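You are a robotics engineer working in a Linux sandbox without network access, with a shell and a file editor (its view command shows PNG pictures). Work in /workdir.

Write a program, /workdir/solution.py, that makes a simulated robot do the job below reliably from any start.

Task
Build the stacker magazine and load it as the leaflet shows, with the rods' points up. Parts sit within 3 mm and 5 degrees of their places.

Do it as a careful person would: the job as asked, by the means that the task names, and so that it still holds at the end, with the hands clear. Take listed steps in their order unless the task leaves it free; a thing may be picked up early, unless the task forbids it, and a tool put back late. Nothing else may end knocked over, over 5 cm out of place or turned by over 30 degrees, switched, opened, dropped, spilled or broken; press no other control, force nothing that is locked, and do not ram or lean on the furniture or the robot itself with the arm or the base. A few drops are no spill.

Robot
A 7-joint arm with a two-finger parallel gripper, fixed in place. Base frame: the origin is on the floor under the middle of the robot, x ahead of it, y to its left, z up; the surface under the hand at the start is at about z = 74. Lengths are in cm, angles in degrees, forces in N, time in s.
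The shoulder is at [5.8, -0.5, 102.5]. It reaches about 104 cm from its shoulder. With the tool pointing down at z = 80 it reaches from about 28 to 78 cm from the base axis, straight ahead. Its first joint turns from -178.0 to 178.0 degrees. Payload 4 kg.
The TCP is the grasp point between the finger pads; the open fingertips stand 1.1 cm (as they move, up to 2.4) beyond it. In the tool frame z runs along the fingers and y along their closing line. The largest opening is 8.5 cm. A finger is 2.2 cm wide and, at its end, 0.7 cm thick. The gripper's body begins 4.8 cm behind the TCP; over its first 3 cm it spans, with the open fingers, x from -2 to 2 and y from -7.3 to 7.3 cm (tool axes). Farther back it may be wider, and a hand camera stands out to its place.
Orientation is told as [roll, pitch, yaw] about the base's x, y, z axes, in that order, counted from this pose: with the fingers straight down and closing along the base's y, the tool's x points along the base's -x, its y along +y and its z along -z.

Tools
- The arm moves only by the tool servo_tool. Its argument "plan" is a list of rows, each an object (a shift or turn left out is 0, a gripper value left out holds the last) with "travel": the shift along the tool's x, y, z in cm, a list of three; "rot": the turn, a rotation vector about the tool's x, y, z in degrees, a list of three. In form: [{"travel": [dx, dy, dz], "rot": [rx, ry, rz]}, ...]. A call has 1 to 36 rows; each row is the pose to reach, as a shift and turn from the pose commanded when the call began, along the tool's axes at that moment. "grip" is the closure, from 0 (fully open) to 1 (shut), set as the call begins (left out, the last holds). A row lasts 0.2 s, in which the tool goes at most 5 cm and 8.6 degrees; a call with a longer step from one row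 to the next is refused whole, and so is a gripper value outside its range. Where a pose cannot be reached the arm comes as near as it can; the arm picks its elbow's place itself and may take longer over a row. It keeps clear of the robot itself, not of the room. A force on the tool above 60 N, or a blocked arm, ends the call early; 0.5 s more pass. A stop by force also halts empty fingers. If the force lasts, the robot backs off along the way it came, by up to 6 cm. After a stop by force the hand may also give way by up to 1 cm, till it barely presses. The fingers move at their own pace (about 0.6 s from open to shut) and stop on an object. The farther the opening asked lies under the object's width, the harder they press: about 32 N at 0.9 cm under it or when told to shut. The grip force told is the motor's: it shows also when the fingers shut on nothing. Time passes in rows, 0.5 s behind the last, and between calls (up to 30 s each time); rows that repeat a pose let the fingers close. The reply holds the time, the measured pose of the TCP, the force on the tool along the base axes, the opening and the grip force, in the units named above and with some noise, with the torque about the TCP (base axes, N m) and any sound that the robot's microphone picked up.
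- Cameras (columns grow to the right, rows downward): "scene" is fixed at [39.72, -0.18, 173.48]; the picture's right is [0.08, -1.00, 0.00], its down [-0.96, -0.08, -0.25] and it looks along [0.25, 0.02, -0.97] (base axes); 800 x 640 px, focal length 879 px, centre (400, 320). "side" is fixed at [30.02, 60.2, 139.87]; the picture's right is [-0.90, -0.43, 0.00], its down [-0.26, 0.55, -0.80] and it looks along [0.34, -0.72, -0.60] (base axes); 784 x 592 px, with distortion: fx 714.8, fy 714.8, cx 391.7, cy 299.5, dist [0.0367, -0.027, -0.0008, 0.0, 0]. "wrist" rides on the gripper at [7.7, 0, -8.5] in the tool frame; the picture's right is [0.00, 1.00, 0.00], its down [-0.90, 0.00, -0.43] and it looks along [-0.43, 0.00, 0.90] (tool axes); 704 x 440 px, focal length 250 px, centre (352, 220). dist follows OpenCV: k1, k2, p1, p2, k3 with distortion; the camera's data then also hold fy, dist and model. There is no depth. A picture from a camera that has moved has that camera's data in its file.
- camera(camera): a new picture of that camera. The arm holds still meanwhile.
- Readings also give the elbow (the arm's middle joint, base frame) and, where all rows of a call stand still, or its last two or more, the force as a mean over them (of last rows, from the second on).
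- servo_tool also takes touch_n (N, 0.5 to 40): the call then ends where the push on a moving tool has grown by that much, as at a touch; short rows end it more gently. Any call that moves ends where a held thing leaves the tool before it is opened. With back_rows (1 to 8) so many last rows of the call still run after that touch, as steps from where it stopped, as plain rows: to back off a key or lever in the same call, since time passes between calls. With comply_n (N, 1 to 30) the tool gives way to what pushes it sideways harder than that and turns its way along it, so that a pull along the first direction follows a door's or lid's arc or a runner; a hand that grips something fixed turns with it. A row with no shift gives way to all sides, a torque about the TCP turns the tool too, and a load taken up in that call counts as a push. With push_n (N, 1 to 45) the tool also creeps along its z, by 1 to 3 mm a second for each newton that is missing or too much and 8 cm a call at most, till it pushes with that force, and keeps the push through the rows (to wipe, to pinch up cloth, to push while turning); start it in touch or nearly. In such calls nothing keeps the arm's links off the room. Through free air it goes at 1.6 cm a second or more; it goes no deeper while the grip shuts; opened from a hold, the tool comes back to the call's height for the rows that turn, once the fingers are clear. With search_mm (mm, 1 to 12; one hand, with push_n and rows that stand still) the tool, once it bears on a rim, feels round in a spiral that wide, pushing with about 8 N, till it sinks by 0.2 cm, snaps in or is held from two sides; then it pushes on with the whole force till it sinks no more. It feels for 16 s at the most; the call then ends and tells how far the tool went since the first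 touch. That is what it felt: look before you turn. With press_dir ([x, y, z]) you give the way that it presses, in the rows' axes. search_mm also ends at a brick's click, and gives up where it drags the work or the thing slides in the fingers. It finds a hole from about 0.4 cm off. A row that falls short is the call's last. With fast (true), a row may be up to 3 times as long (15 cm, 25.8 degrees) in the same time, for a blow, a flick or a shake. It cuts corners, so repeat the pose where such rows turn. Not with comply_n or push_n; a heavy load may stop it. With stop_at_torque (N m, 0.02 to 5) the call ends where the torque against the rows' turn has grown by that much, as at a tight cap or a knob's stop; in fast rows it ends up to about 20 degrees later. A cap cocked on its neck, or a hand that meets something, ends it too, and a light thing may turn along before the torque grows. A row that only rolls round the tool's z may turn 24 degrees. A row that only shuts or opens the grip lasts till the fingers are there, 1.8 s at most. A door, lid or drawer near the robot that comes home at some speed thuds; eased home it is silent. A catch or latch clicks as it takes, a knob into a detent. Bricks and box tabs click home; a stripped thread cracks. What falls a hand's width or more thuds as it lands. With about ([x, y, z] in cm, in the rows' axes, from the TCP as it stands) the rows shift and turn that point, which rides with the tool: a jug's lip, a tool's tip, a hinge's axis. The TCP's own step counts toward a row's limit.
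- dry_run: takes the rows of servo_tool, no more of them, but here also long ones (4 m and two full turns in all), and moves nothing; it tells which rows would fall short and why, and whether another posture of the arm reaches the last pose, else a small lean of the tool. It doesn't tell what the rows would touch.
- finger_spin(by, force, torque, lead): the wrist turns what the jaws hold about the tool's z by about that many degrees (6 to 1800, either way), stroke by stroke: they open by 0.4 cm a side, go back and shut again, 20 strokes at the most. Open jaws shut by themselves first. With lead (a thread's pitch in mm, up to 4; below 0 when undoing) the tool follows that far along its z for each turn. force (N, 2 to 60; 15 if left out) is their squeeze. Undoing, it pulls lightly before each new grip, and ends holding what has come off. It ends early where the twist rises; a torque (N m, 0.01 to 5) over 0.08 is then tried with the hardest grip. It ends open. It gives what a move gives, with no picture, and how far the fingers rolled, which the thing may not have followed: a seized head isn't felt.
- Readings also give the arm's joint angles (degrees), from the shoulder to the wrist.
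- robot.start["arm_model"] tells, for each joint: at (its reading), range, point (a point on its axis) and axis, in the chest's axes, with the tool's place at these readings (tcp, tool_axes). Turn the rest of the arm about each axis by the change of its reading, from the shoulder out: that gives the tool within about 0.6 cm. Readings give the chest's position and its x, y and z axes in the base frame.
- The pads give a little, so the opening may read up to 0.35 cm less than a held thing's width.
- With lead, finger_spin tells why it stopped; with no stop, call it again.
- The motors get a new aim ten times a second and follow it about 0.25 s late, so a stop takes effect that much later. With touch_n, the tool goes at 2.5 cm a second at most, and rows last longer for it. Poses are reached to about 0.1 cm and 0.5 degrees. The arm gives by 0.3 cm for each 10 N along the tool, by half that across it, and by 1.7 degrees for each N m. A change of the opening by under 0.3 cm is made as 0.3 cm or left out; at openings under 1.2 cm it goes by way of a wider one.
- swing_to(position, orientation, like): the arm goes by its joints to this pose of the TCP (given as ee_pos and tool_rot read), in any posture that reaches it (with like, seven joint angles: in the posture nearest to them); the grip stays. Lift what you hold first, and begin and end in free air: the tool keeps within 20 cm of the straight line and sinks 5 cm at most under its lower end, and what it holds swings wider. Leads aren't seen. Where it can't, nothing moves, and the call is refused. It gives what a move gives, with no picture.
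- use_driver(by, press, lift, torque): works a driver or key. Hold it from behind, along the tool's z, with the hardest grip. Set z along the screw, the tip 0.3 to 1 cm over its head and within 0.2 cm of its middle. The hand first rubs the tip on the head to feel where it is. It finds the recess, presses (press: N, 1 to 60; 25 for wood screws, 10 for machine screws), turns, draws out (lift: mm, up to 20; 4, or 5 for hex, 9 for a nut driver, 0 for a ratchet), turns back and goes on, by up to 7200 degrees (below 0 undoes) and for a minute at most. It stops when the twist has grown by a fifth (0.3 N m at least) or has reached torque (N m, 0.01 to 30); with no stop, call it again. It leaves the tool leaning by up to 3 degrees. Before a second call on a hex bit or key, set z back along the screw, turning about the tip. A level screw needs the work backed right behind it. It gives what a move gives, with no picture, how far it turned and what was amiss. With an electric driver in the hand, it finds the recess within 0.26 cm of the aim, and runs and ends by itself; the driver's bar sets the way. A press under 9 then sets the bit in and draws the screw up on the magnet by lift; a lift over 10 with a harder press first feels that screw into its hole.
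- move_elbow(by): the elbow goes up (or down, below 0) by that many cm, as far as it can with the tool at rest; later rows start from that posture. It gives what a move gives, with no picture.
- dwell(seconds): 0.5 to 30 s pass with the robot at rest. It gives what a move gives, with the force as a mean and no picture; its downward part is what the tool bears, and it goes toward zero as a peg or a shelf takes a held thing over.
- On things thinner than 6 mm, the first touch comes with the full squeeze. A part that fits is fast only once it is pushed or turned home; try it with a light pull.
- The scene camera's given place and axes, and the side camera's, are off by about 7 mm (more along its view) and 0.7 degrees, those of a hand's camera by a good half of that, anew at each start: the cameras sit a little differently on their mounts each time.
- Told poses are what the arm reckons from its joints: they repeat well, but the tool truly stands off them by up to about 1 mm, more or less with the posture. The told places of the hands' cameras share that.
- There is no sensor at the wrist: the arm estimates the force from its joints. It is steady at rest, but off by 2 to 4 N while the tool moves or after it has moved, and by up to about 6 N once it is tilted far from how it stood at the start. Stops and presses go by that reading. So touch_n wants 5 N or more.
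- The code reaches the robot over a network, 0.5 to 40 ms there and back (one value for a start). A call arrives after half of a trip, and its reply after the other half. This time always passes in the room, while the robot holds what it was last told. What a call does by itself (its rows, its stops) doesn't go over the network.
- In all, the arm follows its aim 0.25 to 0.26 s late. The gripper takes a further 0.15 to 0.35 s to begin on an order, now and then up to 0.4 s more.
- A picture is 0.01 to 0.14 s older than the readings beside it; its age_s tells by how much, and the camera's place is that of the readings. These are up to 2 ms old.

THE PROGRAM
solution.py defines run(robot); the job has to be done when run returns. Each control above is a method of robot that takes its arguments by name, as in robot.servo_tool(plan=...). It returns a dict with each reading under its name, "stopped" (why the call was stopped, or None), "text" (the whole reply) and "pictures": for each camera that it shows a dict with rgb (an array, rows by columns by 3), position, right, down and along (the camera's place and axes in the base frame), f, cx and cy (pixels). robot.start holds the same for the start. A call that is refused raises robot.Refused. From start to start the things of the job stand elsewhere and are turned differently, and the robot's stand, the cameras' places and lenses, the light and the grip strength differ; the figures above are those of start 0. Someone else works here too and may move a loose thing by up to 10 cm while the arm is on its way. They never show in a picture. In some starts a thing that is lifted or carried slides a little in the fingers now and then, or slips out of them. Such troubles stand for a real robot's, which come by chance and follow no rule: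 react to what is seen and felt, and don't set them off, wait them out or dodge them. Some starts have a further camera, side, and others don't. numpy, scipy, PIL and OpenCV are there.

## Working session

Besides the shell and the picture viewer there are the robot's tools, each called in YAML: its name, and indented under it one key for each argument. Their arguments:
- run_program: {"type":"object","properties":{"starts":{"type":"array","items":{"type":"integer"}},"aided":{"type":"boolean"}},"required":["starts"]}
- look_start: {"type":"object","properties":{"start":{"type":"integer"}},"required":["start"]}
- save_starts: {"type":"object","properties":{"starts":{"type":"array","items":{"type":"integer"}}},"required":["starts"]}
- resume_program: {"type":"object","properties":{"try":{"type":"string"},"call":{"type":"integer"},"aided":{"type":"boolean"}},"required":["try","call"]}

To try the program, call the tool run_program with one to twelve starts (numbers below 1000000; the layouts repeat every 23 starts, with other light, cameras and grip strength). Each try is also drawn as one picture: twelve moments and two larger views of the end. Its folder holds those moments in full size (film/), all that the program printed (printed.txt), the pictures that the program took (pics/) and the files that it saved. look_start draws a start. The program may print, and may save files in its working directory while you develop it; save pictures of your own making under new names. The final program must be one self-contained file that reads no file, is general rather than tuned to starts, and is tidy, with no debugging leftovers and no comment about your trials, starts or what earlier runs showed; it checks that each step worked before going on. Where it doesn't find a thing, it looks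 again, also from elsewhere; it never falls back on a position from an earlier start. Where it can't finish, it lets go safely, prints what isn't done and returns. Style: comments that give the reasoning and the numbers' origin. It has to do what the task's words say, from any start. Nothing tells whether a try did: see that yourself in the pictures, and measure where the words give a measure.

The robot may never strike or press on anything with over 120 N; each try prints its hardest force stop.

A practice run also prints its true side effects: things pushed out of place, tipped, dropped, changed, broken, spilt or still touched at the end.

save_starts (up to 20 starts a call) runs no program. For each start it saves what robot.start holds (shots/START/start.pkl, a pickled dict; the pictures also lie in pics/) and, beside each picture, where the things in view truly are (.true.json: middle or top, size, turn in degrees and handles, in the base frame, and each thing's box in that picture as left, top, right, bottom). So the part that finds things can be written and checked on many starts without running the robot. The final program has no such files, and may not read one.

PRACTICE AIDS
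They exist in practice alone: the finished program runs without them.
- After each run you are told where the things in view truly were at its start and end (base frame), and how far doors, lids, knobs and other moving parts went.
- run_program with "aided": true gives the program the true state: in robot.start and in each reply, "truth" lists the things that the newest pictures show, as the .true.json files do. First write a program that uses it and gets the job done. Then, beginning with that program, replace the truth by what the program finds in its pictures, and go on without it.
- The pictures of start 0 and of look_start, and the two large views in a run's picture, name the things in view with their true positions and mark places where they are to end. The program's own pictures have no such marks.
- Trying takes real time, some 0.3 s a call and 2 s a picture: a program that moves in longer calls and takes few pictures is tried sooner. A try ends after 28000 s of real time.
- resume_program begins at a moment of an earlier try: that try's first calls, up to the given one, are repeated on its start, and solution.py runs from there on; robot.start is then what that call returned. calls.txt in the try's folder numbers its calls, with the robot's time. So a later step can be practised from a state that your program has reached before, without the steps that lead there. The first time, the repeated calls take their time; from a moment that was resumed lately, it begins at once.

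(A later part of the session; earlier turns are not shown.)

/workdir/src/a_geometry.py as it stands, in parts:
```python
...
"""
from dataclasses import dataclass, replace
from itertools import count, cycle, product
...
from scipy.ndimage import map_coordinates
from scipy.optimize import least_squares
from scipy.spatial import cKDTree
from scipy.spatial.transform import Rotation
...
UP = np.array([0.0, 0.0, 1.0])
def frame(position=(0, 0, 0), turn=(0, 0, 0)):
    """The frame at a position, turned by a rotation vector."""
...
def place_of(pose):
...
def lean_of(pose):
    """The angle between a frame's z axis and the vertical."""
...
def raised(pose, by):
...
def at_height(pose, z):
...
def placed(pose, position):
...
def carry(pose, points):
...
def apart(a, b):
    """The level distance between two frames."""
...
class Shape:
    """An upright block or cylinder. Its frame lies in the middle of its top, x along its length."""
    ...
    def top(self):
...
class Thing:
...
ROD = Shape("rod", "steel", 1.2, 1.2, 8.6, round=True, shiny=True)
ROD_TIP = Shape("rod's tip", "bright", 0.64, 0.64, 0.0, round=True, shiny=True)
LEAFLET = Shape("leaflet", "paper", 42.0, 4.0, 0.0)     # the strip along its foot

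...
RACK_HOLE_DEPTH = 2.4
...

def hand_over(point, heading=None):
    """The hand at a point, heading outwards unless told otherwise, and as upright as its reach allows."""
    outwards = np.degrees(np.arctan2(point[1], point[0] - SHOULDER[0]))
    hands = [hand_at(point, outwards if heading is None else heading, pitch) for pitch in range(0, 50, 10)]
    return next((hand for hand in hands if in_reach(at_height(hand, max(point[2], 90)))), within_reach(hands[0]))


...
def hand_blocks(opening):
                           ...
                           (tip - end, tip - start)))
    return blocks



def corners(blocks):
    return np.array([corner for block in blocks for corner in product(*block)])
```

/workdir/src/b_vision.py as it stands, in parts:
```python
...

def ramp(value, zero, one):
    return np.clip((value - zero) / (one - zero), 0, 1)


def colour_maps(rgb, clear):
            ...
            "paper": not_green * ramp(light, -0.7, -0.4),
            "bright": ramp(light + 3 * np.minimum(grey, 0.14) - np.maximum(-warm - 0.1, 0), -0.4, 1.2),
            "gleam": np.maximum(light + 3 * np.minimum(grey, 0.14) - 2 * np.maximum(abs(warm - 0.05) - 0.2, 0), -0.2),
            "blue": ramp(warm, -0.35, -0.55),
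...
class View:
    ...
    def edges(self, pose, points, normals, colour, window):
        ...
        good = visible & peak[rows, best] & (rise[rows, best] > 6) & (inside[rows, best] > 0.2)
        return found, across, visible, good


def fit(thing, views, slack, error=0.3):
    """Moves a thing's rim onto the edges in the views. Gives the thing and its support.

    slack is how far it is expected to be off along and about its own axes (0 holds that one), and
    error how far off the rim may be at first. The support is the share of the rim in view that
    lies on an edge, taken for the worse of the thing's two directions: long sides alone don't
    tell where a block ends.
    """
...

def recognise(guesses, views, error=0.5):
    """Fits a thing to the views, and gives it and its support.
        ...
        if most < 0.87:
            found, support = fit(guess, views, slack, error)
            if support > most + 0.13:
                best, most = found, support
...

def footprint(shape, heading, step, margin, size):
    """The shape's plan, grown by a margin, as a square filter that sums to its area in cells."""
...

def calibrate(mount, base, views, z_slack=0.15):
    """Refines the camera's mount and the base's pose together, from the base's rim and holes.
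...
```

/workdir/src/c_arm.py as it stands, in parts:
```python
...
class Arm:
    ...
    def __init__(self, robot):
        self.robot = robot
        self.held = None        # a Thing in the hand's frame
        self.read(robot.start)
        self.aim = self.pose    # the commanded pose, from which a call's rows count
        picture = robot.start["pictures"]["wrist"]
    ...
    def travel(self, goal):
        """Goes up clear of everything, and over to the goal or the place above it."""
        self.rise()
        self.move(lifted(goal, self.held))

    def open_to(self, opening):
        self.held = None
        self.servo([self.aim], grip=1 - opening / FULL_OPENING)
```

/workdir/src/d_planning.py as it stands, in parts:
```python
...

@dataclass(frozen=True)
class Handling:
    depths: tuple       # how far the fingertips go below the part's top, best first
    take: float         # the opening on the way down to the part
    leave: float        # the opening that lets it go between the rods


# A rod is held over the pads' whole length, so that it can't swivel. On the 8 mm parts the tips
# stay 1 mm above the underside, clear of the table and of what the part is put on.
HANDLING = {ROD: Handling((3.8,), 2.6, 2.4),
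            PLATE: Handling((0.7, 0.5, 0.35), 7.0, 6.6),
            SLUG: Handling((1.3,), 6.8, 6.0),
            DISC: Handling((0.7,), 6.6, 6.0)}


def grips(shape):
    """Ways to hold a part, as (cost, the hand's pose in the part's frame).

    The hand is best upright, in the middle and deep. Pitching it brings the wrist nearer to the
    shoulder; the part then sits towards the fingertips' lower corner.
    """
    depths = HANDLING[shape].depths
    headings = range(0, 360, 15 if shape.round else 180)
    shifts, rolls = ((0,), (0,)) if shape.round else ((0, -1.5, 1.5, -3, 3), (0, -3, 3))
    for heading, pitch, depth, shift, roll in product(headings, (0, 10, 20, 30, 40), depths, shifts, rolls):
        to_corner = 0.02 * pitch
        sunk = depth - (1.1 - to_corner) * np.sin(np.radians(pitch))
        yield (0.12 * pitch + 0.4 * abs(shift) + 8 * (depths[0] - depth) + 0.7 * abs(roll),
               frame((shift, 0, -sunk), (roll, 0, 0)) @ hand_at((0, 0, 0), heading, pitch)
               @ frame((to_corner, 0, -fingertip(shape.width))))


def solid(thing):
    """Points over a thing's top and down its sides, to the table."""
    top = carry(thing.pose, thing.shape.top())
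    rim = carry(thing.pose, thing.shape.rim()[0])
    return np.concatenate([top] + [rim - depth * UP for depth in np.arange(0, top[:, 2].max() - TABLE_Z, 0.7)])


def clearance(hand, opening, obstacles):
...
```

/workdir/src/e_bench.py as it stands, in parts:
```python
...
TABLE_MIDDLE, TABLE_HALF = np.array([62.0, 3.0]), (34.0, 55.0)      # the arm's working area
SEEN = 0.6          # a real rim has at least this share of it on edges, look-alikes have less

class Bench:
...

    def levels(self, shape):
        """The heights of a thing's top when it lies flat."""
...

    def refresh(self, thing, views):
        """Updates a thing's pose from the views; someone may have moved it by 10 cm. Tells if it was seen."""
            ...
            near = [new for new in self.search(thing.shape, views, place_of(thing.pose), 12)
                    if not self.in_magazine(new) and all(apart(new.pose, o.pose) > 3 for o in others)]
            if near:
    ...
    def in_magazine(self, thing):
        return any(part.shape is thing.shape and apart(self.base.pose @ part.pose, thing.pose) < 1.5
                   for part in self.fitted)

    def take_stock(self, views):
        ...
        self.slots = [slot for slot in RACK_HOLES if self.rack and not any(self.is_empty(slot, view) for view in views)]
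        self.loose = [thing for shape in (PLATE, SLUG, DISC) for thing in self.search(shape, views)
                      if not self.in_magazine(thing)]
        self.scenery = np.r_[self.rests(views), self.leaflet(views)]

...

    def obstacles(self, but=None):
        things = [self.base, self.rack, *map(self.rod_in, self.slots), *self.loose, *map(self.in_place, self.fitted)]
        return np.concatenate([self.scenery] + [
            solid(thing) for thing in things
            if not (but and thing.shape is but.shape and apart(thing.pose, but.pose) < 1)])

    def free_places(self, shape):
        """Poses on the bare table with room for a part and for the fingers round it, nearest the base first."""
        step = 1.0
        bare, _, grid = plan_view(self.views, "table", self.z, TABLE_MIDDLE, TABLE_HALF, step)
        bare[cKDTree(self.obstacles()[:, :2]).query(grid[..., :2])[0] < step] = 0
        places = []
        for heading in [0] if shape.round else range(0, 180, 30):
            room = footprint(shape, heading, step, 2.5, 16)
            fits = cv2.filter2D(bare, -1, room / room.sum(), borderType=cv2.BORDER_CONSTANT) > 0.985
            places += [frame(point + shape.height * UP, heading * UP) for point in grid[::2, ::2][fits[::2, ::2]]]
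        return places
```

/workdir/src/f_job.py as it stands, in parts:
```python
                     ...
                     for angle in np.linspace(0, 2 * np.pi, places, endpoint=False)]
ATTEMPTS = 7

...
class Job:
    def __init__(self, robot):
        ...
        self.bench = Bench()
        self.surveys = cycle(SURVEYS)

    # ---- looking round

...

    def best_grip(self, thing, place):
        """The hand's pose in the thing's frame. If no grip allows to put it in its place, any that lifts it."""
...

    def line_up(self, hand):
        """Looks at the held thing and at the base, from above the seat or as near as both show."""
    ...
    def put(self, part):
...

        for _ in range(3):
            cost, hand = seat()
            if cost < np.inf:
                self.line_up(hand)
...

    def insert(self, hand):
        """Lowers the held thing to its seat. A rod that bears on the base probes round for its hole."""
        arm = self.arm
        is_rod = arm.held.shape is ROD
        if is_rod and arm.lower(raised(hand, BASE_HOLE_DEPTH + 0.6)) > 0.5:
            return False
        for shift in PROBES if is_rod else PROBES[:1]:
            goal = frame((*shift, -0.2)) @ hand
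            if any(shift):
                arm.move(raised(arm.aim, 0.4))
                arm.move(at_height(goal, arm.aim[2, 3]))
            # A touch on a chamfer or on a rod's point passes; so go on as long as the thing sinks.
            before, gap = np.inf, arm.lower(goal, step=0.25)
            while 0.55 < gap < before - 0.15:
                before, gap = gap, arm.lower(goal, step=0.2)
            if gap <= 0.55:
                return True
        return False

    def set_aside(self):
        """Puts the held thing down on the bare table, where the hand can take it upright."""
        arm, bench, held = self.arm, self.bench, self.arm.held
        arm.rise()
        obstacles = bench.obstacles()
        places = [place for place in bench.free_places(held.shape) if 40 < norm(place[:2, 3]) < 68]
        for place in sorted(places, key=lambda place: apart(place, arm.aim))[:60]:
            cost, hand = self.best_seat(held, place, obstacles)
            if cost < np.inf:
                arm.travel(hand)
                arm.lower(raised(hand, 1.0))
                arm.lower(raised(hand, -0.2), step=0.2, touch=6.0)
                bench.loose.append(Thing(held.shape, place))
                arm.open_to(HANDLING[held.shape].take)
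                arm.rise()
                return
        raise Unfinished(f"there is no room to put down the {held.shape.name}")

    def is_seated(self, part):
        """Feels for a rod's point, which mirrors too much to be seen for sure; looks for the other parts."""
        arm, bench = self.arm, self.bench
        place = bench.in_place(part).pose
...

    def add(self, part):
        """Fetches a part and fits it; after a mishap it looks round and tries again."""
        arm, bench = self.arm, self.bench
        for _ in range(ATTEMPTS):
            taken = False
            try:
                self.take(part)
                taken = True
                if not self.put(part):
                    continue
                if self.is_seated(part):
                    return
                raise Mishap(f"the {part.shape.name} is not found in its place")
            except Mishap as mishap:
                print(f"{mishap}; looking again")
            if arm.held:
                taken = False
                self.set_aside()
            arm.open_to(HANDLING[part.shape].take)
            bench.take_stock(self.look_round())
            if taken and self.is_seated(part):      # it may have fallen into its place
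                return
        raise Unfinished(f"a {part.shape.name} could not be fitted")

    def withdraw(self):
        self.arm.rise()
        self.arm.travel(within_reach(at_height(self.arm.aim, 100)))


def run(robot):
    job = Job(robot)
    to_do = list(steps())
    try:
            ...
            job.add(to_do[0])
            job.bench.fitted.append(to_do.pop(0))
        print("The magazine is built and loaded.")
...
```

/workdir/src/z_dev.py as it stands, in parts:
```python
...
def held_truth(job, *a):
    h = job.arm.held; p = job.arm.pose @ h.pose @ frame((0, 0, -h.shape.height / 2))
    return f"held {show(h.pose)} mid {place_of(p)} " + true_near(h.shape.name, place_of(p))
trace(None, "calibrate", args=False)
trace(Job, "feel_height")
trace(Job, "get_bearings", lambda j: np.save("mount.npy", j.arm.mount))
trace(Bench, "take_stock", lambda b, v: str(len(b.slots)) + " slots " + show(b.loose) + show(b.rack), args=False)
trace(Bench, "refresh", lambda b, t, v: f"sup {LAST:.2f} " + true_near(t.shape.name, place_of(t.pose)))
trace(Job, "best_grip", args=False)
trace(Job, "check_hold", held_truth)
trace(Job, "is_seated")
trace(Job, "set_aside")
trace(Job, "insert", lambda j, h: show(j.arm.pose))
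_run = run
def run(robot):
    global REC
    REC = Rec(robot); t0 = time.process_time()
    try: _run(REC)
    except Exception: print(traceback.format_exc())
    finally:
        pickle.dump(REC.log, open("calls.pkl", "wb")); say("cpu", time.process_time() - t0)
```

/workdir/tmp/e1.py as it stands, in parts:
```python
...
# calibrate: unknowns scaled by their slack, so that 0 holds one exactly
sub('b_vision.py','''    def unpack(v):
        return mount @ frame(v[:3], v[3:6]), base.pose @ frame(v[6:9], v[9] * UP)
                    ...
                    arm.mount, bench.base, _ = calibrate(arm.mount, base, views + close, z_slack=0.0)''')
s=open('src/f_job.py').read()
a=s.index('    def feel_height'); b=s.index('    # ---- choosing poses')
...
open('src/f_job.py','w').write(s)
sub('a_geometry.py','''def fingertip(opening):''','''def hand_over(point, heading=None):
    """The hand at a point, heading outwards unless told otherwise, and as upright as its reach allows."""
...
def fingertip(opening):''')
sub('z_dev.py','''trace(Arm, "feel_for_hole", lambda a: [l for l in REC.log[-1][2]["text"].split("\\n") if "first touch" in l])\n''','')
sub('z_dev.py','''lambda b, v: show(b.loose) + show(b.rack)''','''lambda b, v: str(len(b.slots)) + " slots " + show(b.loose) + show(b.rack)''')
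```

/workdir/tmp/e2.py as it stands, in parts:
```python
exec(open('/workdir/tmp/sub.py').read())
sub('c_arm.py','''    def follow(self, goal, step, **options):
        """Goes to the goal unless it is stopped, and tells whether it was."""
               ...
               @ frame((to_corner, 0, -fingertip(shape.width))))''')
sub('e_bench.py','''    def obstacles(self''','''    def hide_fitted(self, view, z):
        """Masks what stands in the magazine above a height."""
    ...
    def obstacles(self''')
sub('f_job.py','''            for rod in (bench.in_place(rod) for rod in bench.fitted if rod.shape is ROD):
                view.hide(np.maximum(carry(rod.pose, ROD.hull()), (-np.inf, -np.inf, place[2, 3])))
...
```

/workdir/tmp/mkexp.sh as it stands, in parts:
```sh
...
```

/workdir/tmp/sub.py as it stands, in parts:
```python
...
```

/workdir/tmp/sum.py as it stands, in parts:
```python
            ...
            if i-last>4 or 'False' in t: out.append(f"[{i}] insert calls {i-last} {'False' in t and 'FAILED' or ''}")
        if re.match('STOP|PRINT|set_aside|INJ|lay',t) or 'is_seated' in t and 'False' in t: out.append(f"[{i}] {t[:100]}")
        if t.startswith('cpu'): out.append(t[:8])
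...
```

View /workdir/tmp/a.png

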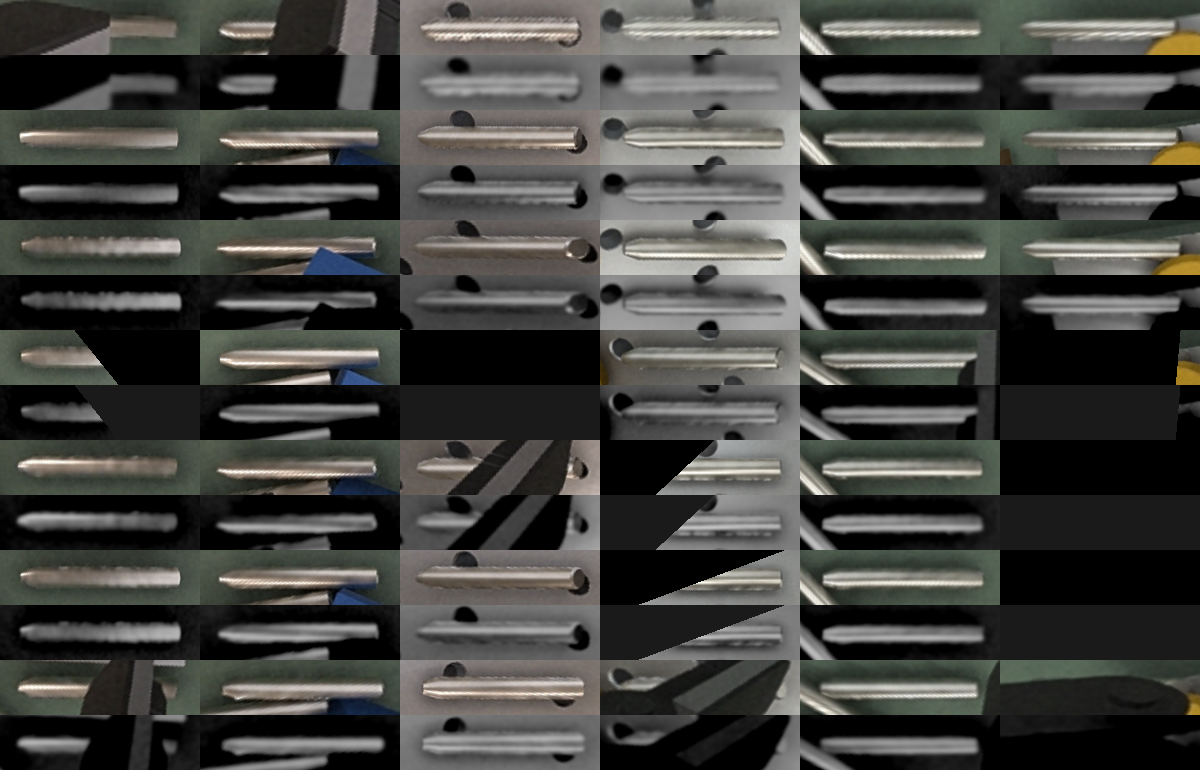

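```bash
cd /workdir && cp -r src tmp/src_013 && python - <<'E'
exec(open('tmp/sub.py').read())
# ---- geometry
sub('a_geometry.py','''ROD_TIP = Shape("rod's tip", "bright", 0.64, 0.64, 0.0, round=True, shiny=True)
''','''# A lying rod counts as a bar, x towards its foot. It is "laid out" if it lies free and its point is known.
FALLEN_ROD = Shape("fallen rod", "gleam", ROD.height, ROD.width, ROD.width)
LAID_OUT_ROD = replace(FALLEN_ROD, name="laid-out rod")
ROD_IN_BAR = frame((-ROD.height / 2, 0, -ROD.width / 2), (0, -90, 0))
''')
sub('a_geometry.py','''    return blocks



def corners''','''    return blocks


def corners''')
sub('a_geometry.py','''def hand_over(point, heading=None):
    """The hand at a point, heading outwards unless told otherwise, and as upright as its reach allows."""
    outwards = np.degrees(np.arctan2(point[1], point[0] - SHOULDER[0]))
    hands = [hand_at(point, outwards if heading is None else heading, pitch) for pitch in range(0, 50, 10)]
''','''def outwards(point):
    return np.degrees(np.arctan2(point[1], point[0] - SHOULDER[0]))


def hand_over(point, heading=None):
    """The hand at a point, heading outwards unless told otherwise, and as upright as its reach allows."""
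    hands = [hand_at(point, outwards(point) if heading is None else heading, pitch) for pitch in range(0, 50, 10)]
''')
sub('a_geometry.py','''from scipy.optimize import least_squares
''','''from scipy.optimize import least_squares, minimize
''')
# ---- vision
sub('b_vision.py','''            "bright": ramp(light + 3 * np.minimum(grey, 0.14) - np.maximum(-warm - 0.1, 0), -0.4, 1.2),
''','')
s=open('src/b_vision.py').read()
a=s.index('def footprint'); b=s.index('def calibrate')
s=s[:a]+'''def footprint(shape, heading, step, margin=0.0, shift=(0.0, 0.0)):
    """The shape's plan, grown by a margin, as a filter. shift counts along and across it."""
    size = int((np.hypot(shape.length, shape.width) / 2 + 1.5 * max(margin, 2.0) + norm(shift)) / step)
    cells = np.arange(-size, size + 1) * step
    x, y = np.meshgrid(cells, cells)
    cos, sin = np.cos(np.radians(heading)), np.sin(np.radians(heading))
    along, across = x * cos + y * sin - shift[0], y * cos - x * sin - shift[1]
    if shape.round:
        outside = np.hypot(along, across) - shape.width / 2
    else:
        outside = np.maximum(abs(along) - shape.length / 2, abs(across) - shape.width / 2)
    return ramp(outside - margin, step / 2, -step / 2).astype(np.float32)


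def mean_over(kernel, image):
    return cv2.filter2D(image, -1, kernel / kernel.sum(), borderType=cv2.BORDER_CONSTANT)


def patch_score(shape, heading, step, level, known):
    """High where the shape's colour fills its outline and not the band round it."""
    inner = footprint(shape, heading, step)
    band = footprint(shape, heading, step, min(1.2, shape.width / 3)) - inner
    inside, around = (mean_over(kernel, level * known) / np.maximum(mean_over(kernel, known), 1e-3)
                      for kernel in (inner, band))
    return (inside - around) * ramp(mean_over(inner, known), 0.3, 0.7)


def ridge_score(shape, heading, step, level, known):
    """High where a line is brighter than both its flanks for the shape's length, and no farther."""
    def strip(image, length, width, *shift):
        return mean_over(footprint(replace(shape, length=length, width=width), heading, step, shift=shift), image)

    level = np.where(known > 0, level, 3)
    flank = np.maximum(strip(level, 1.2, 0.2, 0, -0.65), strip(level, 1.2, 0.2, 0, 0.65))
    ridge = known * ramp(strip(level, 1.2, 0.5, 0, 0) - flank, 0, RIDGE)
    beyond = np.maximum(strip(ridge, 1.5, 0.2, -5.7, 0), strip(ridge, 1.5, 0.2, 5.7, 0))
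    return strip(ridge, shape.length - 1, 0.2, 0, 0) - 0.5 * beyond


def spot(shape, views, z, centre, half, least=0.45):
    """Rough places of a shape whose top is at the height z, best first."""
    is_rod = shape is FALLEN_ROD
    step = 0.2 if is_rod else min(0.4, shape.width / 14)
    # A rod gleams 4 mm under its top.
    level, known, grid = plan_view(views, shape.colour, z - 0.4 * is_rod, centre[:2],
                                   np.add(half, shape.length / 2 + 1.2), step)
    headings = [0] if shape.round else range(-180, 0, 4)
    scores = [(ridge_score if is_rod else patch_score)(shape, heading, step, level, known) for heading in headings]
    score, heading = np.max(scores, axis=0), np.take(headings, np.argmax(scores, axis=0))
    score[(abs(grid[..., :2] - centre[:2]) > np.add(half, step)).any(axis=-1)] = 0
    things = []
    while score.max() > least and len(things) < 8:
        cell = np.unravel_index(score.argmax(), score.shape)
        things.append(Thing(shape, at_height(frame(grid[cell], heading[cell] * UP), z)))
        score[norm(grid - grid[cell], axis=-1) < 0.45 * (shape.length + shape.width)] = 0
    return things


'''+s[b:]
a=s.index('def recognise')
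s=s[:a]+'''RIDGE = 0.3         # a lying rod's core is at least this much brighter than its flanks


def fit_gleam(rod, views, slack):
    """Moves a lying rod onto its gleam, as it has no sharp edges. Gives the rod and its support.

    The support is the share of its length that is brighter than both flanks, less the share of
    the stretches beyond its ends that is so too.
    """
    slack = np.multiply(slack, (1, 1, 1, 0, 1, 1))      # it has no roll to speak of
    free = slack > 0
    along = np.arange(-5.7, 5.8, 0.2)
    inside = abs(along) < rod.shape.length / 2

    def posed(values):
        change = np.zeros(6)
        change[free] = values * slack[free]
        return rod.pose @ frame(change[:3], change[3:])

    def support(pose, full):
        ridges, weights = [], []
        for view in views:
            gleam, visible = view.across_rod(pose, along, (-0.7, -0.5, -0.25, 0.0, 0.25, 0.5, 0.7))
            flank = np.maximum(gleam[:, :2].min(axis=1), gleam[:, 5:].min(axis=1))
            ridges.append(ramp(gleam[:, 2:5].mean(axis=1) - flank, 0, full))
            weights.append(visible / norm(place_of(pose) - place_of(view.camera)) ** 2)
        ridge = np.average(ridges, axis=0, weights=np.add(weights, 1e-9)) * np.any(weights, axis=0)
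        return ridge[inside].mean() - 0.5 * ridge[~inside].mean()

    # With a higher ceiling the score peaks on the core, instead of being level all over the rod.
    values = minimize(lambda v: 0.005 * v @ v - support(posed(v), 4 * RIDGE), np.zeros(free.sum()), method="Nelder-Mead",
                      options={"initial_simplex": 0.4 * np.eye(free.sum() + 1, free.sum()),
                               "xatol": 0.03, "fatol": 0.003}).x
    return Thing(rod.shape, posed(values)), support(posed(values), RIDGE)


def bluntness(rod, view):
    """By how much a lying rod's shoulders show more at its +x end than at the other, seen from above.

    Over its last 5 mm the point is under 9 mm wide, and the foot 12 mm. On the bare table this
    gives about 0.5 if the foot lies towards +x, and -0.5 if the point does.
    """
    def fullness(end):
        along = end * np.arange(2.0, 5.0, 0.05)
        gleam, visible = view.across_rod(rod.pose, along, np.arange(-0.8, 0.81, 0.05))
        width = ramp(gleam, 0.15, 0.45).sum(axis=1)
        width /= max(np.median(width[:20]), 1e-3)
        last = np.flatnonzero(np.r_[True, width[1:] > 0.25])[-1]
        return width[max(0, last - 14):last - 3].mean() if visible.all() and last > 30 else np.nan

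    return np.nan_to_num(fullness(1) - fullness(-1))


'''+s[a:]
open('src/b_vision.py','w').write(s)
sub('b_vision.py','''            found, support = fit(guess, views, slack, error)
            if support > most''','''            found, support = fit_gleam(guess, views, slack) if shape is FALLEN_ROD else fit(guess, views, slack, error)
            if support > most''')
sub('b_vision.py','''        return found, across, visible, good

''','''        return found, across, visible, good

    def across_rod(self, pose, along, aside):
        """The gleam on lines across a lying rod, and which of the lines are in view."""
        axis = carry(pose, np.outer(along, (1, 0, 0)) - ROD.width / 2 * UP)
        side = np.cross(pose[:3, 0], axis[0] - place_of(self.camera))
        pixels = self.pixels(axis[:, None] + np.outer(aside, side / norm(side)))
        return self.sample(self.colours["gleam"], pixels), self.sample(self.clear, pixels).min(axis=1) > 0.99

''')
E
cat > tmp/t_rod3.py <<'E'
exec(open('/workdir/tmp/rp.py').read())
for r,ids,close in (('011_start5',[115,117,119,121],[123,125,127,129,131,133]),('011_start13',[116,118,120,122],[124,126,128,130,132,134]),('013_start227',[217,219,221,223],[]),('013_start227',[227,229,231,233],[]),('013_start227',[3,5,7,9],[])):
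    R=Run(r); V=[R.view(i) for i in ids]; C=[R.view(i) for i in close]
    print(r,{tuple(x['centre']) for i in ids for x in R.truth(i) if 'rod' in x['name'] and x['tilt']>20})
    for z in (75.2,76.4,77.8):
        t0=time.time(); G=spot(FALLEN_ROD,V,z,TABLE_MIDDLE,TABLE_HALF); t1=time.time()
        for g in G:
            f,s=recognise([g],V); o=f"  {z} {P(f)} {s:.2f}"
            if C and s>.5:
                f,s=recognise([f],C); o+=f" close {P(f)} {s:.2f} "+' '.join(f"{bluntness(f,v):.2f}({apart(v.camera,f.pose):.0f})" for v in C if apart(v.camera,f.pose)<9)
            if s>.5: print(o)
        print('   t',round(t1-t0,1),round(time.time()-t1,1),len(G))
E
python tmp/t_rod3.py
```

```text
011_start5 {(52.6, 25.3, 74.6), (59.7, 11.9, 77.2), (49.6, 24.1, 74.6), (59.7, 24.3, 74.6)}
  75.2 [59.37 24.37 75.2 ] h177.3 l0.0 0.94 close [59.58 24.29 75.2 ] h177.6 l0.0 0.95 -0.11(1) 0.00(7) -0.25(8) -0.10(6)
  75.2 [52.48 25.19 75.2 ] h-122.7 l0.0 0.95 close [52.51 25.18 75.2 ] h-122.6 l0.0 0.96 -0.25(8) -0.18(0) -0.18(5)
  75.2 [49.38 24.09 75.2 ] h-132.2 l0.0 0.90 close [49.44 24.05 75.2 ] h-131.5 l0.0 0.96 -0.11(3) -0.27(8)
   t 2.6 0.2 3
  76.4 [52.94 24.44 76.4 ] h-125.3 l0.0 0.95 close [52.69 25.15 76.4 ] h-123.9 l0.0 0.74 -0.23(8) -0.20(0) -0.13(4)
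  76.4 [59.42 23.53 76.4 ] h-177.4 l0.0 0.70 close [59.5  24.35 75.53] h178.4 l1.3 0.98 -0.10(1) 0.00(7) -0.23(8) -0.10(6)
  76.4 [59.52 11.86 77.27] h-64.8 l8.2 0.66 close [59.62 11.9  77.27] h-63.8 l8.2 0.81 0.43(8)
  76.4 [53.88 25.79 76.4 ] h-120.3 l0.0 0.73 close [52.56 25.19 75.5 ] h-122.4 l0.1 0.98 -0.27(8) -0.17(0) -0.19(5)
   t 2.6 2.0 5
  77.8 [59.65 11.79 77.8 ] h-66.5 l0.0 0.91 close [59.73 11.88 77.8 ] h-65.6 l0.0 0.89 0.24(8)
  77.8 [53.58 25.35 76.36] h-115.0 l11.6 0.83 close [52.57 25.21 75.49] h-121.8 l1.7 0.99 -0.26(8) -0.18(0) -0.17(5)
   t 2.7 0.7 4
011_start13 {(59.8, 14.7, 77.2), (47.8, 19.0, 74.6), (64.4, 2.2, 77.2), (46.4, 15.1, 74.6)}
  75.2 [47.71 19.11 75.2 ] h-74.5 l0.0 0.92 close [47.62 19.17 75.2 ] h-74.2 l0.0 0.92 -0.44(8) -0.40(8)
  75.2 [63.88  6.18 76.44] h-86.6 l19.3 0.73 close [64.01  4.81 77.96] h-83.2 l10.8 0.91 -1.31(7) -3.56(7)
  75.2 [64.38  2.1  77.79] h-80.8 l3.0 0.93 close [64.32  2.02 77.78] h-81.7 l3.0 0.97 0.09(8)
  75.2 [47.85 14.39 75.2 ] h-30.6 l0.0 0.55 close [46.31 15.18 75.2 ] h-29.6 l0.0 0.79 -0.27(8) -0.40(8)
   t 2.7 1.0 5
  76.4 [64.38  2.12 77.85] h-80.9 l3.2 0.93 close [64.34  2.03 77.85] h-81.8 l3.2 0.97 0.09(8)
  76.4 [48.2 18.9 76.4] h-74.4 l0.0 0.87 close [47.73 19.02 75.4 ] h-75.1 l2.4 0.92 -0.46(8) -0.45(8)
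  76.4 [63.9   6.22 76.4 ] h-88.4 l0.0 0.66 close [63.94  4.82 77.76] h-85.8 l2.1 0.84 -0.82(7) -2.47(7)
  76.4 [48.38 14.4  76.87] h-20.6 l37.7 0.74 close [47.67 14.65 76.3 ] h-24.2 l37.7 0.60 0.00(7) 0.00(6)
   t 2.7 1.1 4
  77.8 [64.41  2.11 77.8 ] h-80.4 l0.0 0.93 close [64.33  2.04 77.8 ] h-81.0 l0.0 0.98 0.13(8)
  77.8 [64.01  5.03 77.8 ] h-86.1 l0.0 0.82 close [63.97  4.64 77.8 ] h-86.2 l0.0 0.84 -1.10(8) -3.62(7)
  77.8 [59.77 14.7  77.8 ] h-75.4 l0.0 0.64 close [59.72 14.72 77.8 ] h-76.2 l0.0 0.71 -0.40(8) 0.00(6) 0.00(6)
   t 2.7 1.0 6
013_start227 {(61.6, 1.3, 77.2)}
  75.2 [61.97  1.04 75.2 ] h-111.5 l0.0 0.58
   t 2.5 0.1 1
  76.4 [61.73  1.26 77.06] h-112.0 l5.0 0.90
   t 2.5 0.3 4
  77.8 [61.6   1.13 77.8 ] h-110.7 l0.0 0.92
   t 2.5 0.1 2
013_start227 {(61.6, 1.3, 77.2)}
  75.2 [61.92  0.61 76.65] h-113.3 l3.2 0.81
   t 2.6 0.1 1
  76.4 [61.96  0.56 76.4 ] h-112.9 l0.0 0.77
   t 2.6 0.2 2
  77.8 [61.73  1.06 77.8 ] h-111.4 l0.0 0.83
   t 2.6 0.1 2
013_start227 set()
   t 2.5 0.0 0
  76.4 [95.32 -3.49 76.4 ] h-103.8 l0.0 0.56
   t 2.6 0.2 2
  77.8 [93.68 -4.29 77.8 ] h-103.5 l0.0 0.60
   t 2.6 0.2 3
```

```bash
cd /workdir && python - <<'E'
exec(open('tmp/sub.py').read())
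sub('b_vision.py','''        axis = carry(pose, np.outer(along, (1, 0, 0)) - ROD.width / 2 * UP)
''','''        axis = carry(pose, np.outer(along, (1, 0, 0)) - GLEAM_DEPTH * UP)
''')
sub('b_vision.py','''RIDGE = 0.3         # a lying rod's core is at least this much brighter than its flanks


''','')
sub('b_vision.py','''def ramp(value''','''RIDGE = 0.3         # a lying rod gleams: its core is at least this much brighter than its flanks
GLEAM_DEPTH = 0.45  # and seems to lie this far under its top


def ramp(value''')
sub('b_vision.py','''    # A rod gleams 4 mm under its top.
    level, known, grid = plan_view(views, shape.colour, z - 0.4 * is_rod, centre[:2],''','''    level, known, grid = plan_view(views, shape.colour, z - GLEAM_DEPTH * is_rod, centre[:2],''')
# ---- arm
sub('c_arm.py','''        self.rise()
        self.move(lifted(goal, self.held))
''','''        self.rise()
        goal = lifted(goal, self.held)
        poses = self.path(goal, 4.5)
        halfway = poses[len(poses) // 2]
        if lifted(halfway, self.held)[2, 3] > halfway[2, 3] + 0.5:     # a turn swings something down
            self.move(lifted(halfway, self.held))
        self.move(goal)
''')
# ---- planning
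s=open('src/d_planning.py').read()
a=s.index('@dataclass'); b=s.index('def solid')
s=s[:a]+'''@dataclass(frozen=True)
class Handling:
    depths: tuple       # how far the fingertips go below the part's top, best first
    take: float         # the opening on the way down to the part
    leave: float        # the opening that lets it go between the rods
    headings: tuple = tuple(range(0, 360, 15))
    pitches: tuple = (0, 10, 20, 30, 40)
    shifts: tuple = (0,)
    rolls: tuple = (0,)


HANDLING = {
    # A rod is held over the pads' whole length, so that it can't swivel.
    ROD: Handling((3.8,), 2.6, 2.4),
    # On the 8 mm parts the tips stay 1 mm above the underside, clear of what the part is put on.
    PLATE: Handling((0.7, 0.5, 0.35), 7.0, 6.6, (0, 180), shifts=(0, -1.5, 1.5, -3, 3), rolls=(0, -3, 3)),
    DISC: Handling((0.7, 0.5), 6.6, 6.0),
    SLUG: Handling((1.3,), 6.8, 6.0),
    FALLEN_ROD: Handling((0.85,), 2.0, 2.0, (0, 180), shifts=(0, -1, 1, -2, 2, -3, 3, -4, 4), rolls=(0, -8, 8)),
    # The hand takes it slantwise behind its point, and stands it up by leaning the other way.
    LAID_OUT_ROD: Handling((1.1,), 2.6, 2.6, (0,), pitches=(50,), shifts=(-1.8,))}


def grips(shape):
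    """Ways to hold a part, as (cost, the hand's pose in the part's frame).

    The hand is best upright, in the middle and deep. Pitching it brings the wrist nearer to the
    shoulder; the part then sits towards the fingertips' lower corner.
    """
    ways = HANDLING[shape]
    for heading, pitch, depth, shift, roll in product(ways.headings, ways.pitches, ways.depths, ways.shifts, ways.rolls):
        to_corner = 0.02 * pitch
        sunk = depth - (1.1 - to_corner) * np.sin(np.radians(pitch))
        yield (0.12 * pitch + 0.4 * abs(shift) + 8 * (ways.depths[0] - depth) + 0.7 * abs(roll),
               frame((shift, 0, -sunk), (roll, 0, 0)) @ hand_at((0, 0, 0), heading, pitch)
               @ frame((to_corner, 0, -fingertip(shape.width))))


'''+s[b:]
open('src/d_planning.py','w').write(s)
# ---- bench
s=open('src/e_bench.py').read()
a=s.index('    def levels'); b=s.index('    def refresh')
s=s[:a]+'''    def things(self):
        blocks = [self.base, self.rack, *map(self.rod_in, self.slots)] if self.rack else [self.base]
        return blocks + self.loose + list(map(self.in_place, self.fitted))

    def levels(self, shape, dropped=False):
        """The heights of a thing's top when it lies flat. What was dropped may lie on any other thing."""
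        floors = [self.z, self.z + REST_HEIGHT][:1 + (dropped or shape in (PLATE, DISC))]
        for thing in self.things() if dropped else []:
            if min(abs(thing.pose[2, 3] - floor) for floor in floors) > 0.3:
                floors.append(thing.pose[2, 3])
        return [floor + shape.height for floor in floors]

    def search(self, shape, views, centre=TABLE_MIDDLE, half=TABLE_HALF, dropped=False):
        """The things of a shape that are not in their places yet, best first."""
        found = [recognise([guess], views, 0.8)
                 for z in self.levels(shape, dropped) for guess in spot(shape, views, z, centre, half)]
        things = []
        for thing, support in sorted(found, key=lambda pair: -pair[1]):
            if support > SEEN and lean_of(thing.pose) < 40 and all(apart(thing.pose, o.pose) > 3 for o in things):
                things.append(thing)
        return [thing for thing in things if not self.in_magazine(thing)]

'''+s[b:]
open('src/e_bench.py','w').write(s)
sub('e_bench.py','''                    if not self.in_magazine(new) and all(apart(new.pose, o.pose) > 3 for o in others)]''','''                    if all(apart(new.pose, other.pose) > 3 for other in others)]''')
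sub('e_bench.py','''        return any(part.shape is thing.shape and apart(self.base.pose @ part.pose, thing.pose) < 1.5
                   for part in self.fitted)''','''        return any(part.shape is thing.shape and norm(place_of(self.in_place(part).pose) - place_of(thing.pose)) < 1.5
                   for part in self.fitted)

    def missing(self, shape):
        return STOCK[shape] - sum(thing.shape is shape for thing in self.things())''')
sub('e_bench.py','''        self.loose = [thing for shape in (PLATE, SLUG, DISC) for thing in self.search(shape, views)
                      if not self.in_magazine(thing)]
''','''        self.loose = [thing for shape in (PLATE, SLUG, DISC) for thing in self.search(shape, views)]
        for shape in filter(lambda shape: self.missing(shape) > 0, STOCK):
            found = self.search(FALLEN_ROD if shape is ROD else shape, views, dropped=True)
            self.loose += [thing for thing in found if not any(
                other.shape is shape and apart(other.pose, thing.pose) < 3 for other in self.loose)][:self.missing(shape)]
''')
sub('e_bench.py','''SEEN = 0.6 ''','''STOCK = {ROD: 6, PLATE: 1, SLUG: 4, DISC: 2}
SEEN = 0.6 ''')
s=open('src/e_bench.py').read()
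a=s.index('    def obstacles')
s=s[:a]+'''    def obstacles(self, but=None):
        return np.concatenate([self.scenery] + [solid(thing) for thing in self.things()
                                                if not (but and np.allclose(thing.pose, but.pose))])

    def lies_free(self, thing):
        """Whether it lies flat on the table with nothing within 1.5 cm."""
        gaps = cKDTree(self.obstacles(but=thing)[:, :2]).query(carry(thing.pose, thing.shape.top())[:, :2])[0]
        return abs(thing.pose[2, 3] - self.z - thing.shape.height) < 0.05 and lean_of(thing.pose) < 1 and gaps.min() > 1.5

    def free_places(self, shape):
        """Poses on the bare table where there is room for a part and an upright hand reaches it."""
        step = 1.0
        table, _, grid = plan_view(self.views, "table", self.z, TABLE_MIDDLE, TABLE_HALF, step)
        bare = cv2.morphologyEx(np.float32(table > 0.5), cv2.MORPH_CLOSE, np.ones((15, 15)))     # under the things too
        bare[cKDTree(self.obstacles()[:, :2]).query(grid[..., :2])[0] < step] = 0
        handy = np.array([[in_reach(hand_at((x, y, 92), outwards((x, y)))) and x > 35 for x, y, _ in row] for row in grid])
        places = []
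        for heading in [0] if shape.round else range(0, 180, 30):
            # A rod may roll a little.
            fits = handy & (mean_over(footprint(shape, heading, step, 3.0 if shape is FALLEN_ROD else 1.0), bare) > 0.995)
            places += [frame(point + shape.height * UP, heading * UP) for point in grid[::2, ::2][fits[::2, ::2]]]
        return places
'''
open('src/e_bench.py','w').write(s)

# ---- job
s=open('src/f_job.py').read()
a=s.index('    def best_grip'); b=s.index('    def line_up')
s=s[:a]+'''    def best_grip(self, thing, place=None):
        """The hand's pose in the thing's frame. If no grip allows to put it in its place, any that lifts it."""
        obstacles = self.bench.obstacles(but=thing)
        options = []
        for cost, grip in grips(thing.shape):
            held = Thing(thing.shape, inv(grip))
            cost += awkwardness(thing.pose @ grip, held, HANDLING[thing.shape].take, obstacles, self.bench.z)
            if cost < np.inf:
                options.append((cost, grip, held))
        if not options:
            return None
        options.sort(key=lambda option: option[0])
        for cost, grip, held in options[:40] if place is not None else []:
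            if cost < options[0][0] + 1.5 and self.best_seat(held, place, obstacles)[0] < np.inf:
                return grip
        return options[0][1]

    # ---- taking

    def choose(self, shape):
        """The part to take next, if possible one that the fingers get round.

        What was dropped comes first, since it may be in the way. Then the nearest, so that the
        way to the farther ones gets clear.
        """
        bench = self.bench
        things = [thing for thing in bench.loose if thing.shape is (FALLEN_ROD if shape is ROD else shape)]
        if shape is ROD:
            things += sorted(map(bench.rod_in, bench.slots), key=lambda rod: norm(place_of(rod.pose) - SHOULDER))
        else:
            things.sort(key=lambda thing: (thing.pose[2, 3] < max(bench.levels(shape)) + 0.5,
                                           norm(place_of(thing.pose) - SHOULDER)))
        if not things:
            raise Mishap(f"no {shape.name} is in sight")
        return next((thing for thing in things if self.best_grip(thing) is not None), things[0])

    def sight(self, thing, views):
        """Updates the pose of the thing that is to be taken, and tells by how far that changed it."""
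        bench, before = self.bench, thing.pose
        if thing.shape is ROD:
            slot = inv(bench.rack.pose) @ thing.pose
            seen = bench.refresh(bench.rack, views)
            thing.pose = bench.rack.pose @ slot
        else:
            seen = bench.refresh(thing, views)
        if not seen:
            raise Mishap(f"the {thing.shape.name} is not where it was")
        hull = thing.shape.hull()
        return norm(carry(thing.pose, hull) - carry(before, hull), axis=1).max()

    def reach_for(self, thing, place):
        """Brings the open fingers round a part, looking at it again on the way."""
        arm, shape = self.arm, thing.shape
        for _ in range(4):
            grip = self.best_grip(thing, place)
            arm.travel(hand_over(place_of(thing.pose)) if grip is None else thing.pose @ grip)
            views = [arm.look()]
            if self.sight(thing, views) > 0.8 or grip is None:
                continue
            if shape is ROD:        # the hand is only just above its point already
                break
            if arm.lower(raised(thing.pose @ grip, HANDLING[shape].depths[0] + 1.8)) > 0.5:
                raise Mishap("something is in the hand's way")
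            views.append(arm.look())
            if self.sight(thing, views[1:]) < 0.8 and self.sight(thing, views) < 0.8:
                break
        else:
            raise Mishap(f"the {shape.name} is not seen well or can't be reached")
        hand = thing.pose @ grip
        arm.move(at_height(hand, arm.aim[2, 3]))
        if arm.lower(hand) > 0.3:
            raise Mishap(f"the fingers don't get round the {shape.name}")

    def examine(self, rod):
        """Finds how a fallen rod lies from both its sides, and where its point is from straight above."""
        arm, bench = self.arm, self.bench
        for _ in range(3):
            before, views = rod.pose, []
            for aside in (-8, 8, 0):
                hand = lifted(hand_over(carry(before, (0, aside, 0))))
                arm.travel(placed(hand, 2 * place_of(hand) - carry(hand, place_of(arm.mount)) * (1, 1, 0)
                                  - hand[2, 3] * UP))
                views.append(arm.look())
            found = bench.search(FALLEN_ROD, views, place_of(before), 10, dropped=True)
            if not found:
                break
            rod.pose = found[0].pose
            if bench.refresh(rod, views) and apart(rod.pose, before) < 2.5:
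                blunt = bluntness(rod, views[-1])
                rod.pose = rod.pose @ frame(turn=180 * UP * (blunt < 0))
                if abs(blunt) > 0.08 and bench.lies_free(rod) and self.can_stand_up(rod.pose):
                    rod.shape = LAID_OUT_ROD
                return
        raise Mishap("the fallen rod is not seen well")

    def can_stand_up(self, pose):
        return self.best_grip(Thing(LAID_OUT_ROD, pose)) is not None

    def reach_for_fallen(self, rod):
        """Brings the open fingers round a lying rod, down to what it lies on."""
        arm = self.arm
        self.examine(rod)
        grip = self.best_grip(rod)
        if grip is None:
            raise Mishap("there is no room for the fingers round the fallen rod")
        hand = rod.pose @ grip
        arm.travel(hand)
        arm.lower(raised(hand, 1.5))
        if rod.shape is LAID_OUT_ROD:
            arm.lower(hand, step=0.25)
        elif arm.lower(raised(hand, -0.6), step=0.15, touch=6.0) > 0.05:
            arm.move(raised(arm.aim, 0.15))
        rod.pose = arm.aim @ inv(grip)

    def take(self, part):
        arm, bench = self.arm, self.bench
        thing = self.choose(part.shape)
        arm.rise()
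        arm.open_to(HANDLING[thing.shape].take)
        if thing.shape is FALLEN_ROD:
            self.reach_for_fallen(thing)
        else:
            self.reach_for(thing, bench.in_place(part).pose)
        self.taken_at = arm.aim
        arm.open_to(0.0)
        bench.slots = [slot for slot in bench.slots if not np.allclose(bench.rod_in(slot).pose, thing.pose)]
        bench.loose = [other for other in bench.loose if other is not thing]
        if abs(arm.opening - thing.shape.width) > 0.4:      # the pads give by up to 0.35 cm
            raise Mishap(f"the fingers did not shut on the {thing.shape.name}")
        arm.held = Thing(thing.shape, inv(arm.pose) @ thing.pose)
        if thing.shape is LAID_OUT_ROD:
            arm.held = Thing(ROD, inv(arm.aim) @ thing.pose @ ROD_IN_BAR)
        arm.held.pose[1, 3] = 0     # the pads have centred it
        arm.move(raised(arm.aim, 3.0), step=1.0)

    # ---- putting

    def check_hold(self, view):
        """Updates a flat part's pose in the hand, in case that it has slid. A rod is left to the touch."""
        held = self.arm.held
        if held.shape is not ROD:
            found, support = recognise([Thing(held.shape, view.hand @ held.pose)], [view])
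            if support > SEEN:
                held.pose = inv(view.hand) @ found.pose

'''+s[b:]
a=s.index('    def insert'); b=s.index('    def is_seated')
s=s[:a]+'''    def insert(self, hand):
        """Lowers the held thing to its seat. A rod that bears on a top probes round for its hole."""
        arm = self.arm
        is_rod = arm.held.shape is ROD
        if is_rod and arm.lower(raised(hand, RACK_HOLE_DEPTH + 0.3)) > 0.5:
            return False
        for shift in PROBES if is_rod else PROBES[:1]:
            goal = frame((*shift, -0.2)) @ hand
            if any(shift):
                arm.move(raised(arm.aim, 0.4))
                arm.move(at_height(goal, arm.aim[2, 3]))
            # A touch on a chamfer or on a rod's point passes; so go on as long as the thing sinks.
            before, gap = np.inf, arm.lower(goal, step=0.25)
            while 0.55 < gap < before - 0.15:
                before, gap = gap, arm.lower(goal, step=0.2)
            # On the base's top a rod stops 2 cm short; one that has slid down in the fingers, less.
            if gap <= (1.3 if is_rod else 0.55):
                return True
        return False

    def set_aside(self):
        """Puts the held thing down where it is easy to take: a rod in its block, the rest on the table.

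        If there is no such place, it goes back to where it was taken.
        """
        arm, bench, held = self.arm, self.bench, self.arm.held
        obstacles = bench.obstacles()
        if held.shape is ROD:
            places = [bench.rod_in(slot).pose for slot in RACK_HOLES if slot not in bench.slots]
        else:
            places = sorted(bench.free_places(held.shape), key=lambda place: apart(place, arm.aim))
        for place in places:
            cost, hand = self.best_seat(held, place, obstacles)
            if cost < np.inf and (held.shape is not FALLEN_ROD or self.can_stand_up(hand @ held.pose)):
                break
        else:
            hand = self.taken_at
        arm.travel(hand)
        if held.shape is ROD:
            self.insert(hand)
            bench.slots += [slot for slot in RACK_HOLES if apart(bench.rod_in(slot).pose, hand @ held.pose) < 1]
        else:
            arm.lower(raised(hand, 1.0))
            arm.lower(raised(hand, -0.5), step=0.2, touch=6.0)
            bench.loose.append(Thing(held.shape, hand @ held.pose))
        arm.open_to(HANDLING[held.shape].leave)
        arm.rise()

'''+s[b:]
a=s.index('    def add('); b=s.index('def run(')
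s=s[:a]+'''    def add(self, part):
        """Fetches a part and fits it; after a mishap it looks round and tries again."""
        arm, bench = self.arm, self.bench
        for _ in range(ATTEMPTS):
            try:
                self.take(part)
                if not self.put(part):
                    continue
                if self.is_seated(part):
                    return
                raise Mishap(f"the {part.shape.name} is not found in its place")
            except Mishap as mishap:
                print(f"{mishap}; looking again")
            self.let_go()
            bench.take_stock(self.look_round())
            if bench.missing(part.shape) > 0 and self.is_seated(part):      # it may have fallen into its place
                return
        raise Unfinished(f"a {part.shape.name} could not be fitted")

    def let_go(self):
        if self.arm.held:
            with suppress(Mishap):      # it may slip out on the way
                self.set_aside()
        self.arm.open_to(min(self.arm.opening + 1.0, FULL_OPENING))

    def withdraw(self):
        self.let_go()
        self.arm.rise()
        self.arm.travel(within_reach(at_height(self.arm.aim, 100)))


'''+s[b:]
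open('src/f_job.py','w').write(s)
sub('f_job.py','''        self.surveys = cycle(SURVEYS)
''','''        self.surveys = cycle(SURVEYS)
        self.taken_at = None        # the hand's pose at the last grip
''')
sub('f_job.py','''        for _ in range(3):
            cost, hand = seat()
''','''        for _ in range(3):
            cost, hand = (np.inf, None) if arm.held.shape is FALLEN_ROD else seat()
''')
sub('f_job.py','ATTEMPTS = 7','ATTEMPTS = 9')
sub('a_geometry.py','from dataclasses','from contextlib import suppress\nfrom dataclasses')
sub('f_job.py','''                hand = lifted(hand_over(carry(before, (0, aside, 0))))
                arm.travel(placed(hand, 2 * place_of(hand) - carry(hand, place_of(arm.mount)) * (1, 1, 0)
                                  - hand[2, 3] * UP))
''','''                hand = hand_over(carry(before, (0, aside, 0)))
                arm.travel(frame(-hand[:3, :3] @ place_of(arm.mount)) @ hand)       # the camera goes there
''')
E
grep -n "missing" src/*.py
```

```text
src/e_bench.py:65:    def missing(self, shape):
src/e_bench.py:77:        for shape in filter(lambda shape: self.missing(shape) > 0, STOCK):
src/e_bench.py:80:                other.shape is shape and apart(other.pose, thing.pose) < 3 for other in self.loose)][:self.missing(shape)]
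src/f_job.py:357:            if bench.missing(part.shape) > 0 and self.is_seated(part):      # it may have fallen into its place
```

```bash
cd /workdir && python - <<'E'
exec(open('tmp/sub.py').read())
sub('f_job.py','''            if bench.missing(part.shape) > 0 and self.is_seated(part):      # it''','''            if self.is_seated(part):        # it''')
sub('f_job.py','''        if self.arm.held:
            with suppress(Mishap):      # it may slip out on the way
                self.set_aside()
        self.arm.open_to(min(self.arm.opening + 1.0, FULL_OPENING))
''','''        arm = self.arm
        if arm.held:
            with suppress(Mishap):      # it may slip out on the way
                self.set_aside()
        if arm.is_shut:
            arm.open_to(min(arm.opening + 1.5, FULL_OPENING))
''')
sub('c_arm.py','''        self.held = None
        self.servo([self.aim], grip''','''        self.held, self.is_shut = None, opening == 0
        self.servo([self.aim], grip''')
sub('c_arm.py','''        self.read(robot.start)
''','''        self.is_shut = False
        self.read(robot.start)
''')
sub('f_job.py','''            job.bench.fitted.append(to_do.pop(0))''','''            job.bench.note_fitted(to_do.pop(0))''')
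sub('e_bench.py','''    def missing(self''','''    def note_fitted(self, part):
        self.fitted.append(part)
        self.loose = [thing for thing in self.loose if not self.in_magazine(thing)]

    def missing(self''')
sub('f_job.py','''        if held.shape is ROD:
            self.insert(hand)
''','''        if held.shape is ROD:
            in_block = inv(bench.rack.pose) @ hand
            bench.refresh(bench.rack, [arm.look()])
            hand = bench.rack.pose @ in_block
            arm.travel(hand)
            self.insert(hand)
''')
sub('z_dev.py','''trace(Job, "best_grip", args=False)
''','''trace(Job, "choose", args=False)
trace(None, "bluntness", args=False)
trace(Job, "examine", lambda j, r: true_near("rod", place_of(r.pose)))
trace(Job, "take", lambda j, p: f"w{j.arm.opening}", args=False)
''')
sub('z_dev.py','''    return f"held {show(h.pose)} mid {place_of(p)} " + true_near(h.shape.name, place_of(p))''','''    return f"held {show(h.pose)} mid {place_of(p)} " + true_near(h.shape.name, place_of(p))
DROPS = {}; LAST_STEP = 99
_servo = Arm.servo
def servo(arm, poses, **o):
    """Practice only: lets a carried part go, to rehearse the recovery."""
    h = arm.held
    if h and not o and DROPS.get(h.shape.name) and len(poses) > 4 and apart(poses[-1], arm.aim) > 5:
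        if DROPS[h.shape.name].pop(0):
            n = int(RNG.uniform(0.0, 0.75) * (len(poses) - 2))
            if n: _servo(arm, poses[:n])
            say("INJ", h.shape.name, place_of(arm.aim))
            arm.held = None; _servo(arm, poses[n:], grip=1 - (h.shape.width + 1) / 8.5); arm.held = h
            return _servo(arm, poses[-1:], grip=1)
    return _servo(arm, poses, **o)
Arm.servo = servo
_steps = steps
def steps(): return list(_steps())[:LAST_STEP]
def plan_drops(rng): return {}''')
sub('z_dev.py','''    global REC
''','''    global REC, RNG, DROPS
    RNG = np.random.default_rng(int(np.asarray(robot.start["pictures"]["wrist"]["rgb"], int).sum())); DROPS = plan_drops(RNG)
''')
s=open('tmp/sum.py').read()
s=s.replace("check_hold +-> \\((.*?),.*mid","check_hold +-> (None).*mid").replace("'STOP|PRINT|set_aside|INJ|lay'","'STOP|PRINT|set_aside|INJ|blunt|examine'").replace("{t[:100]}","{t[:130]}")
open('tmp/sum.py','w').write(s)
E
cat > tmp/exp_rods.py <<'E'

LAST_STEP = 6
def plan_drops(rng):
    d = [0] * 8
    for k in rng.choice(8, 2, replace=False): d[k] = 1
    return {"rod": d}
E
sh tmp/mkexp.sh tmp/exp_rods.py
```

```text
1394 solution.py
```

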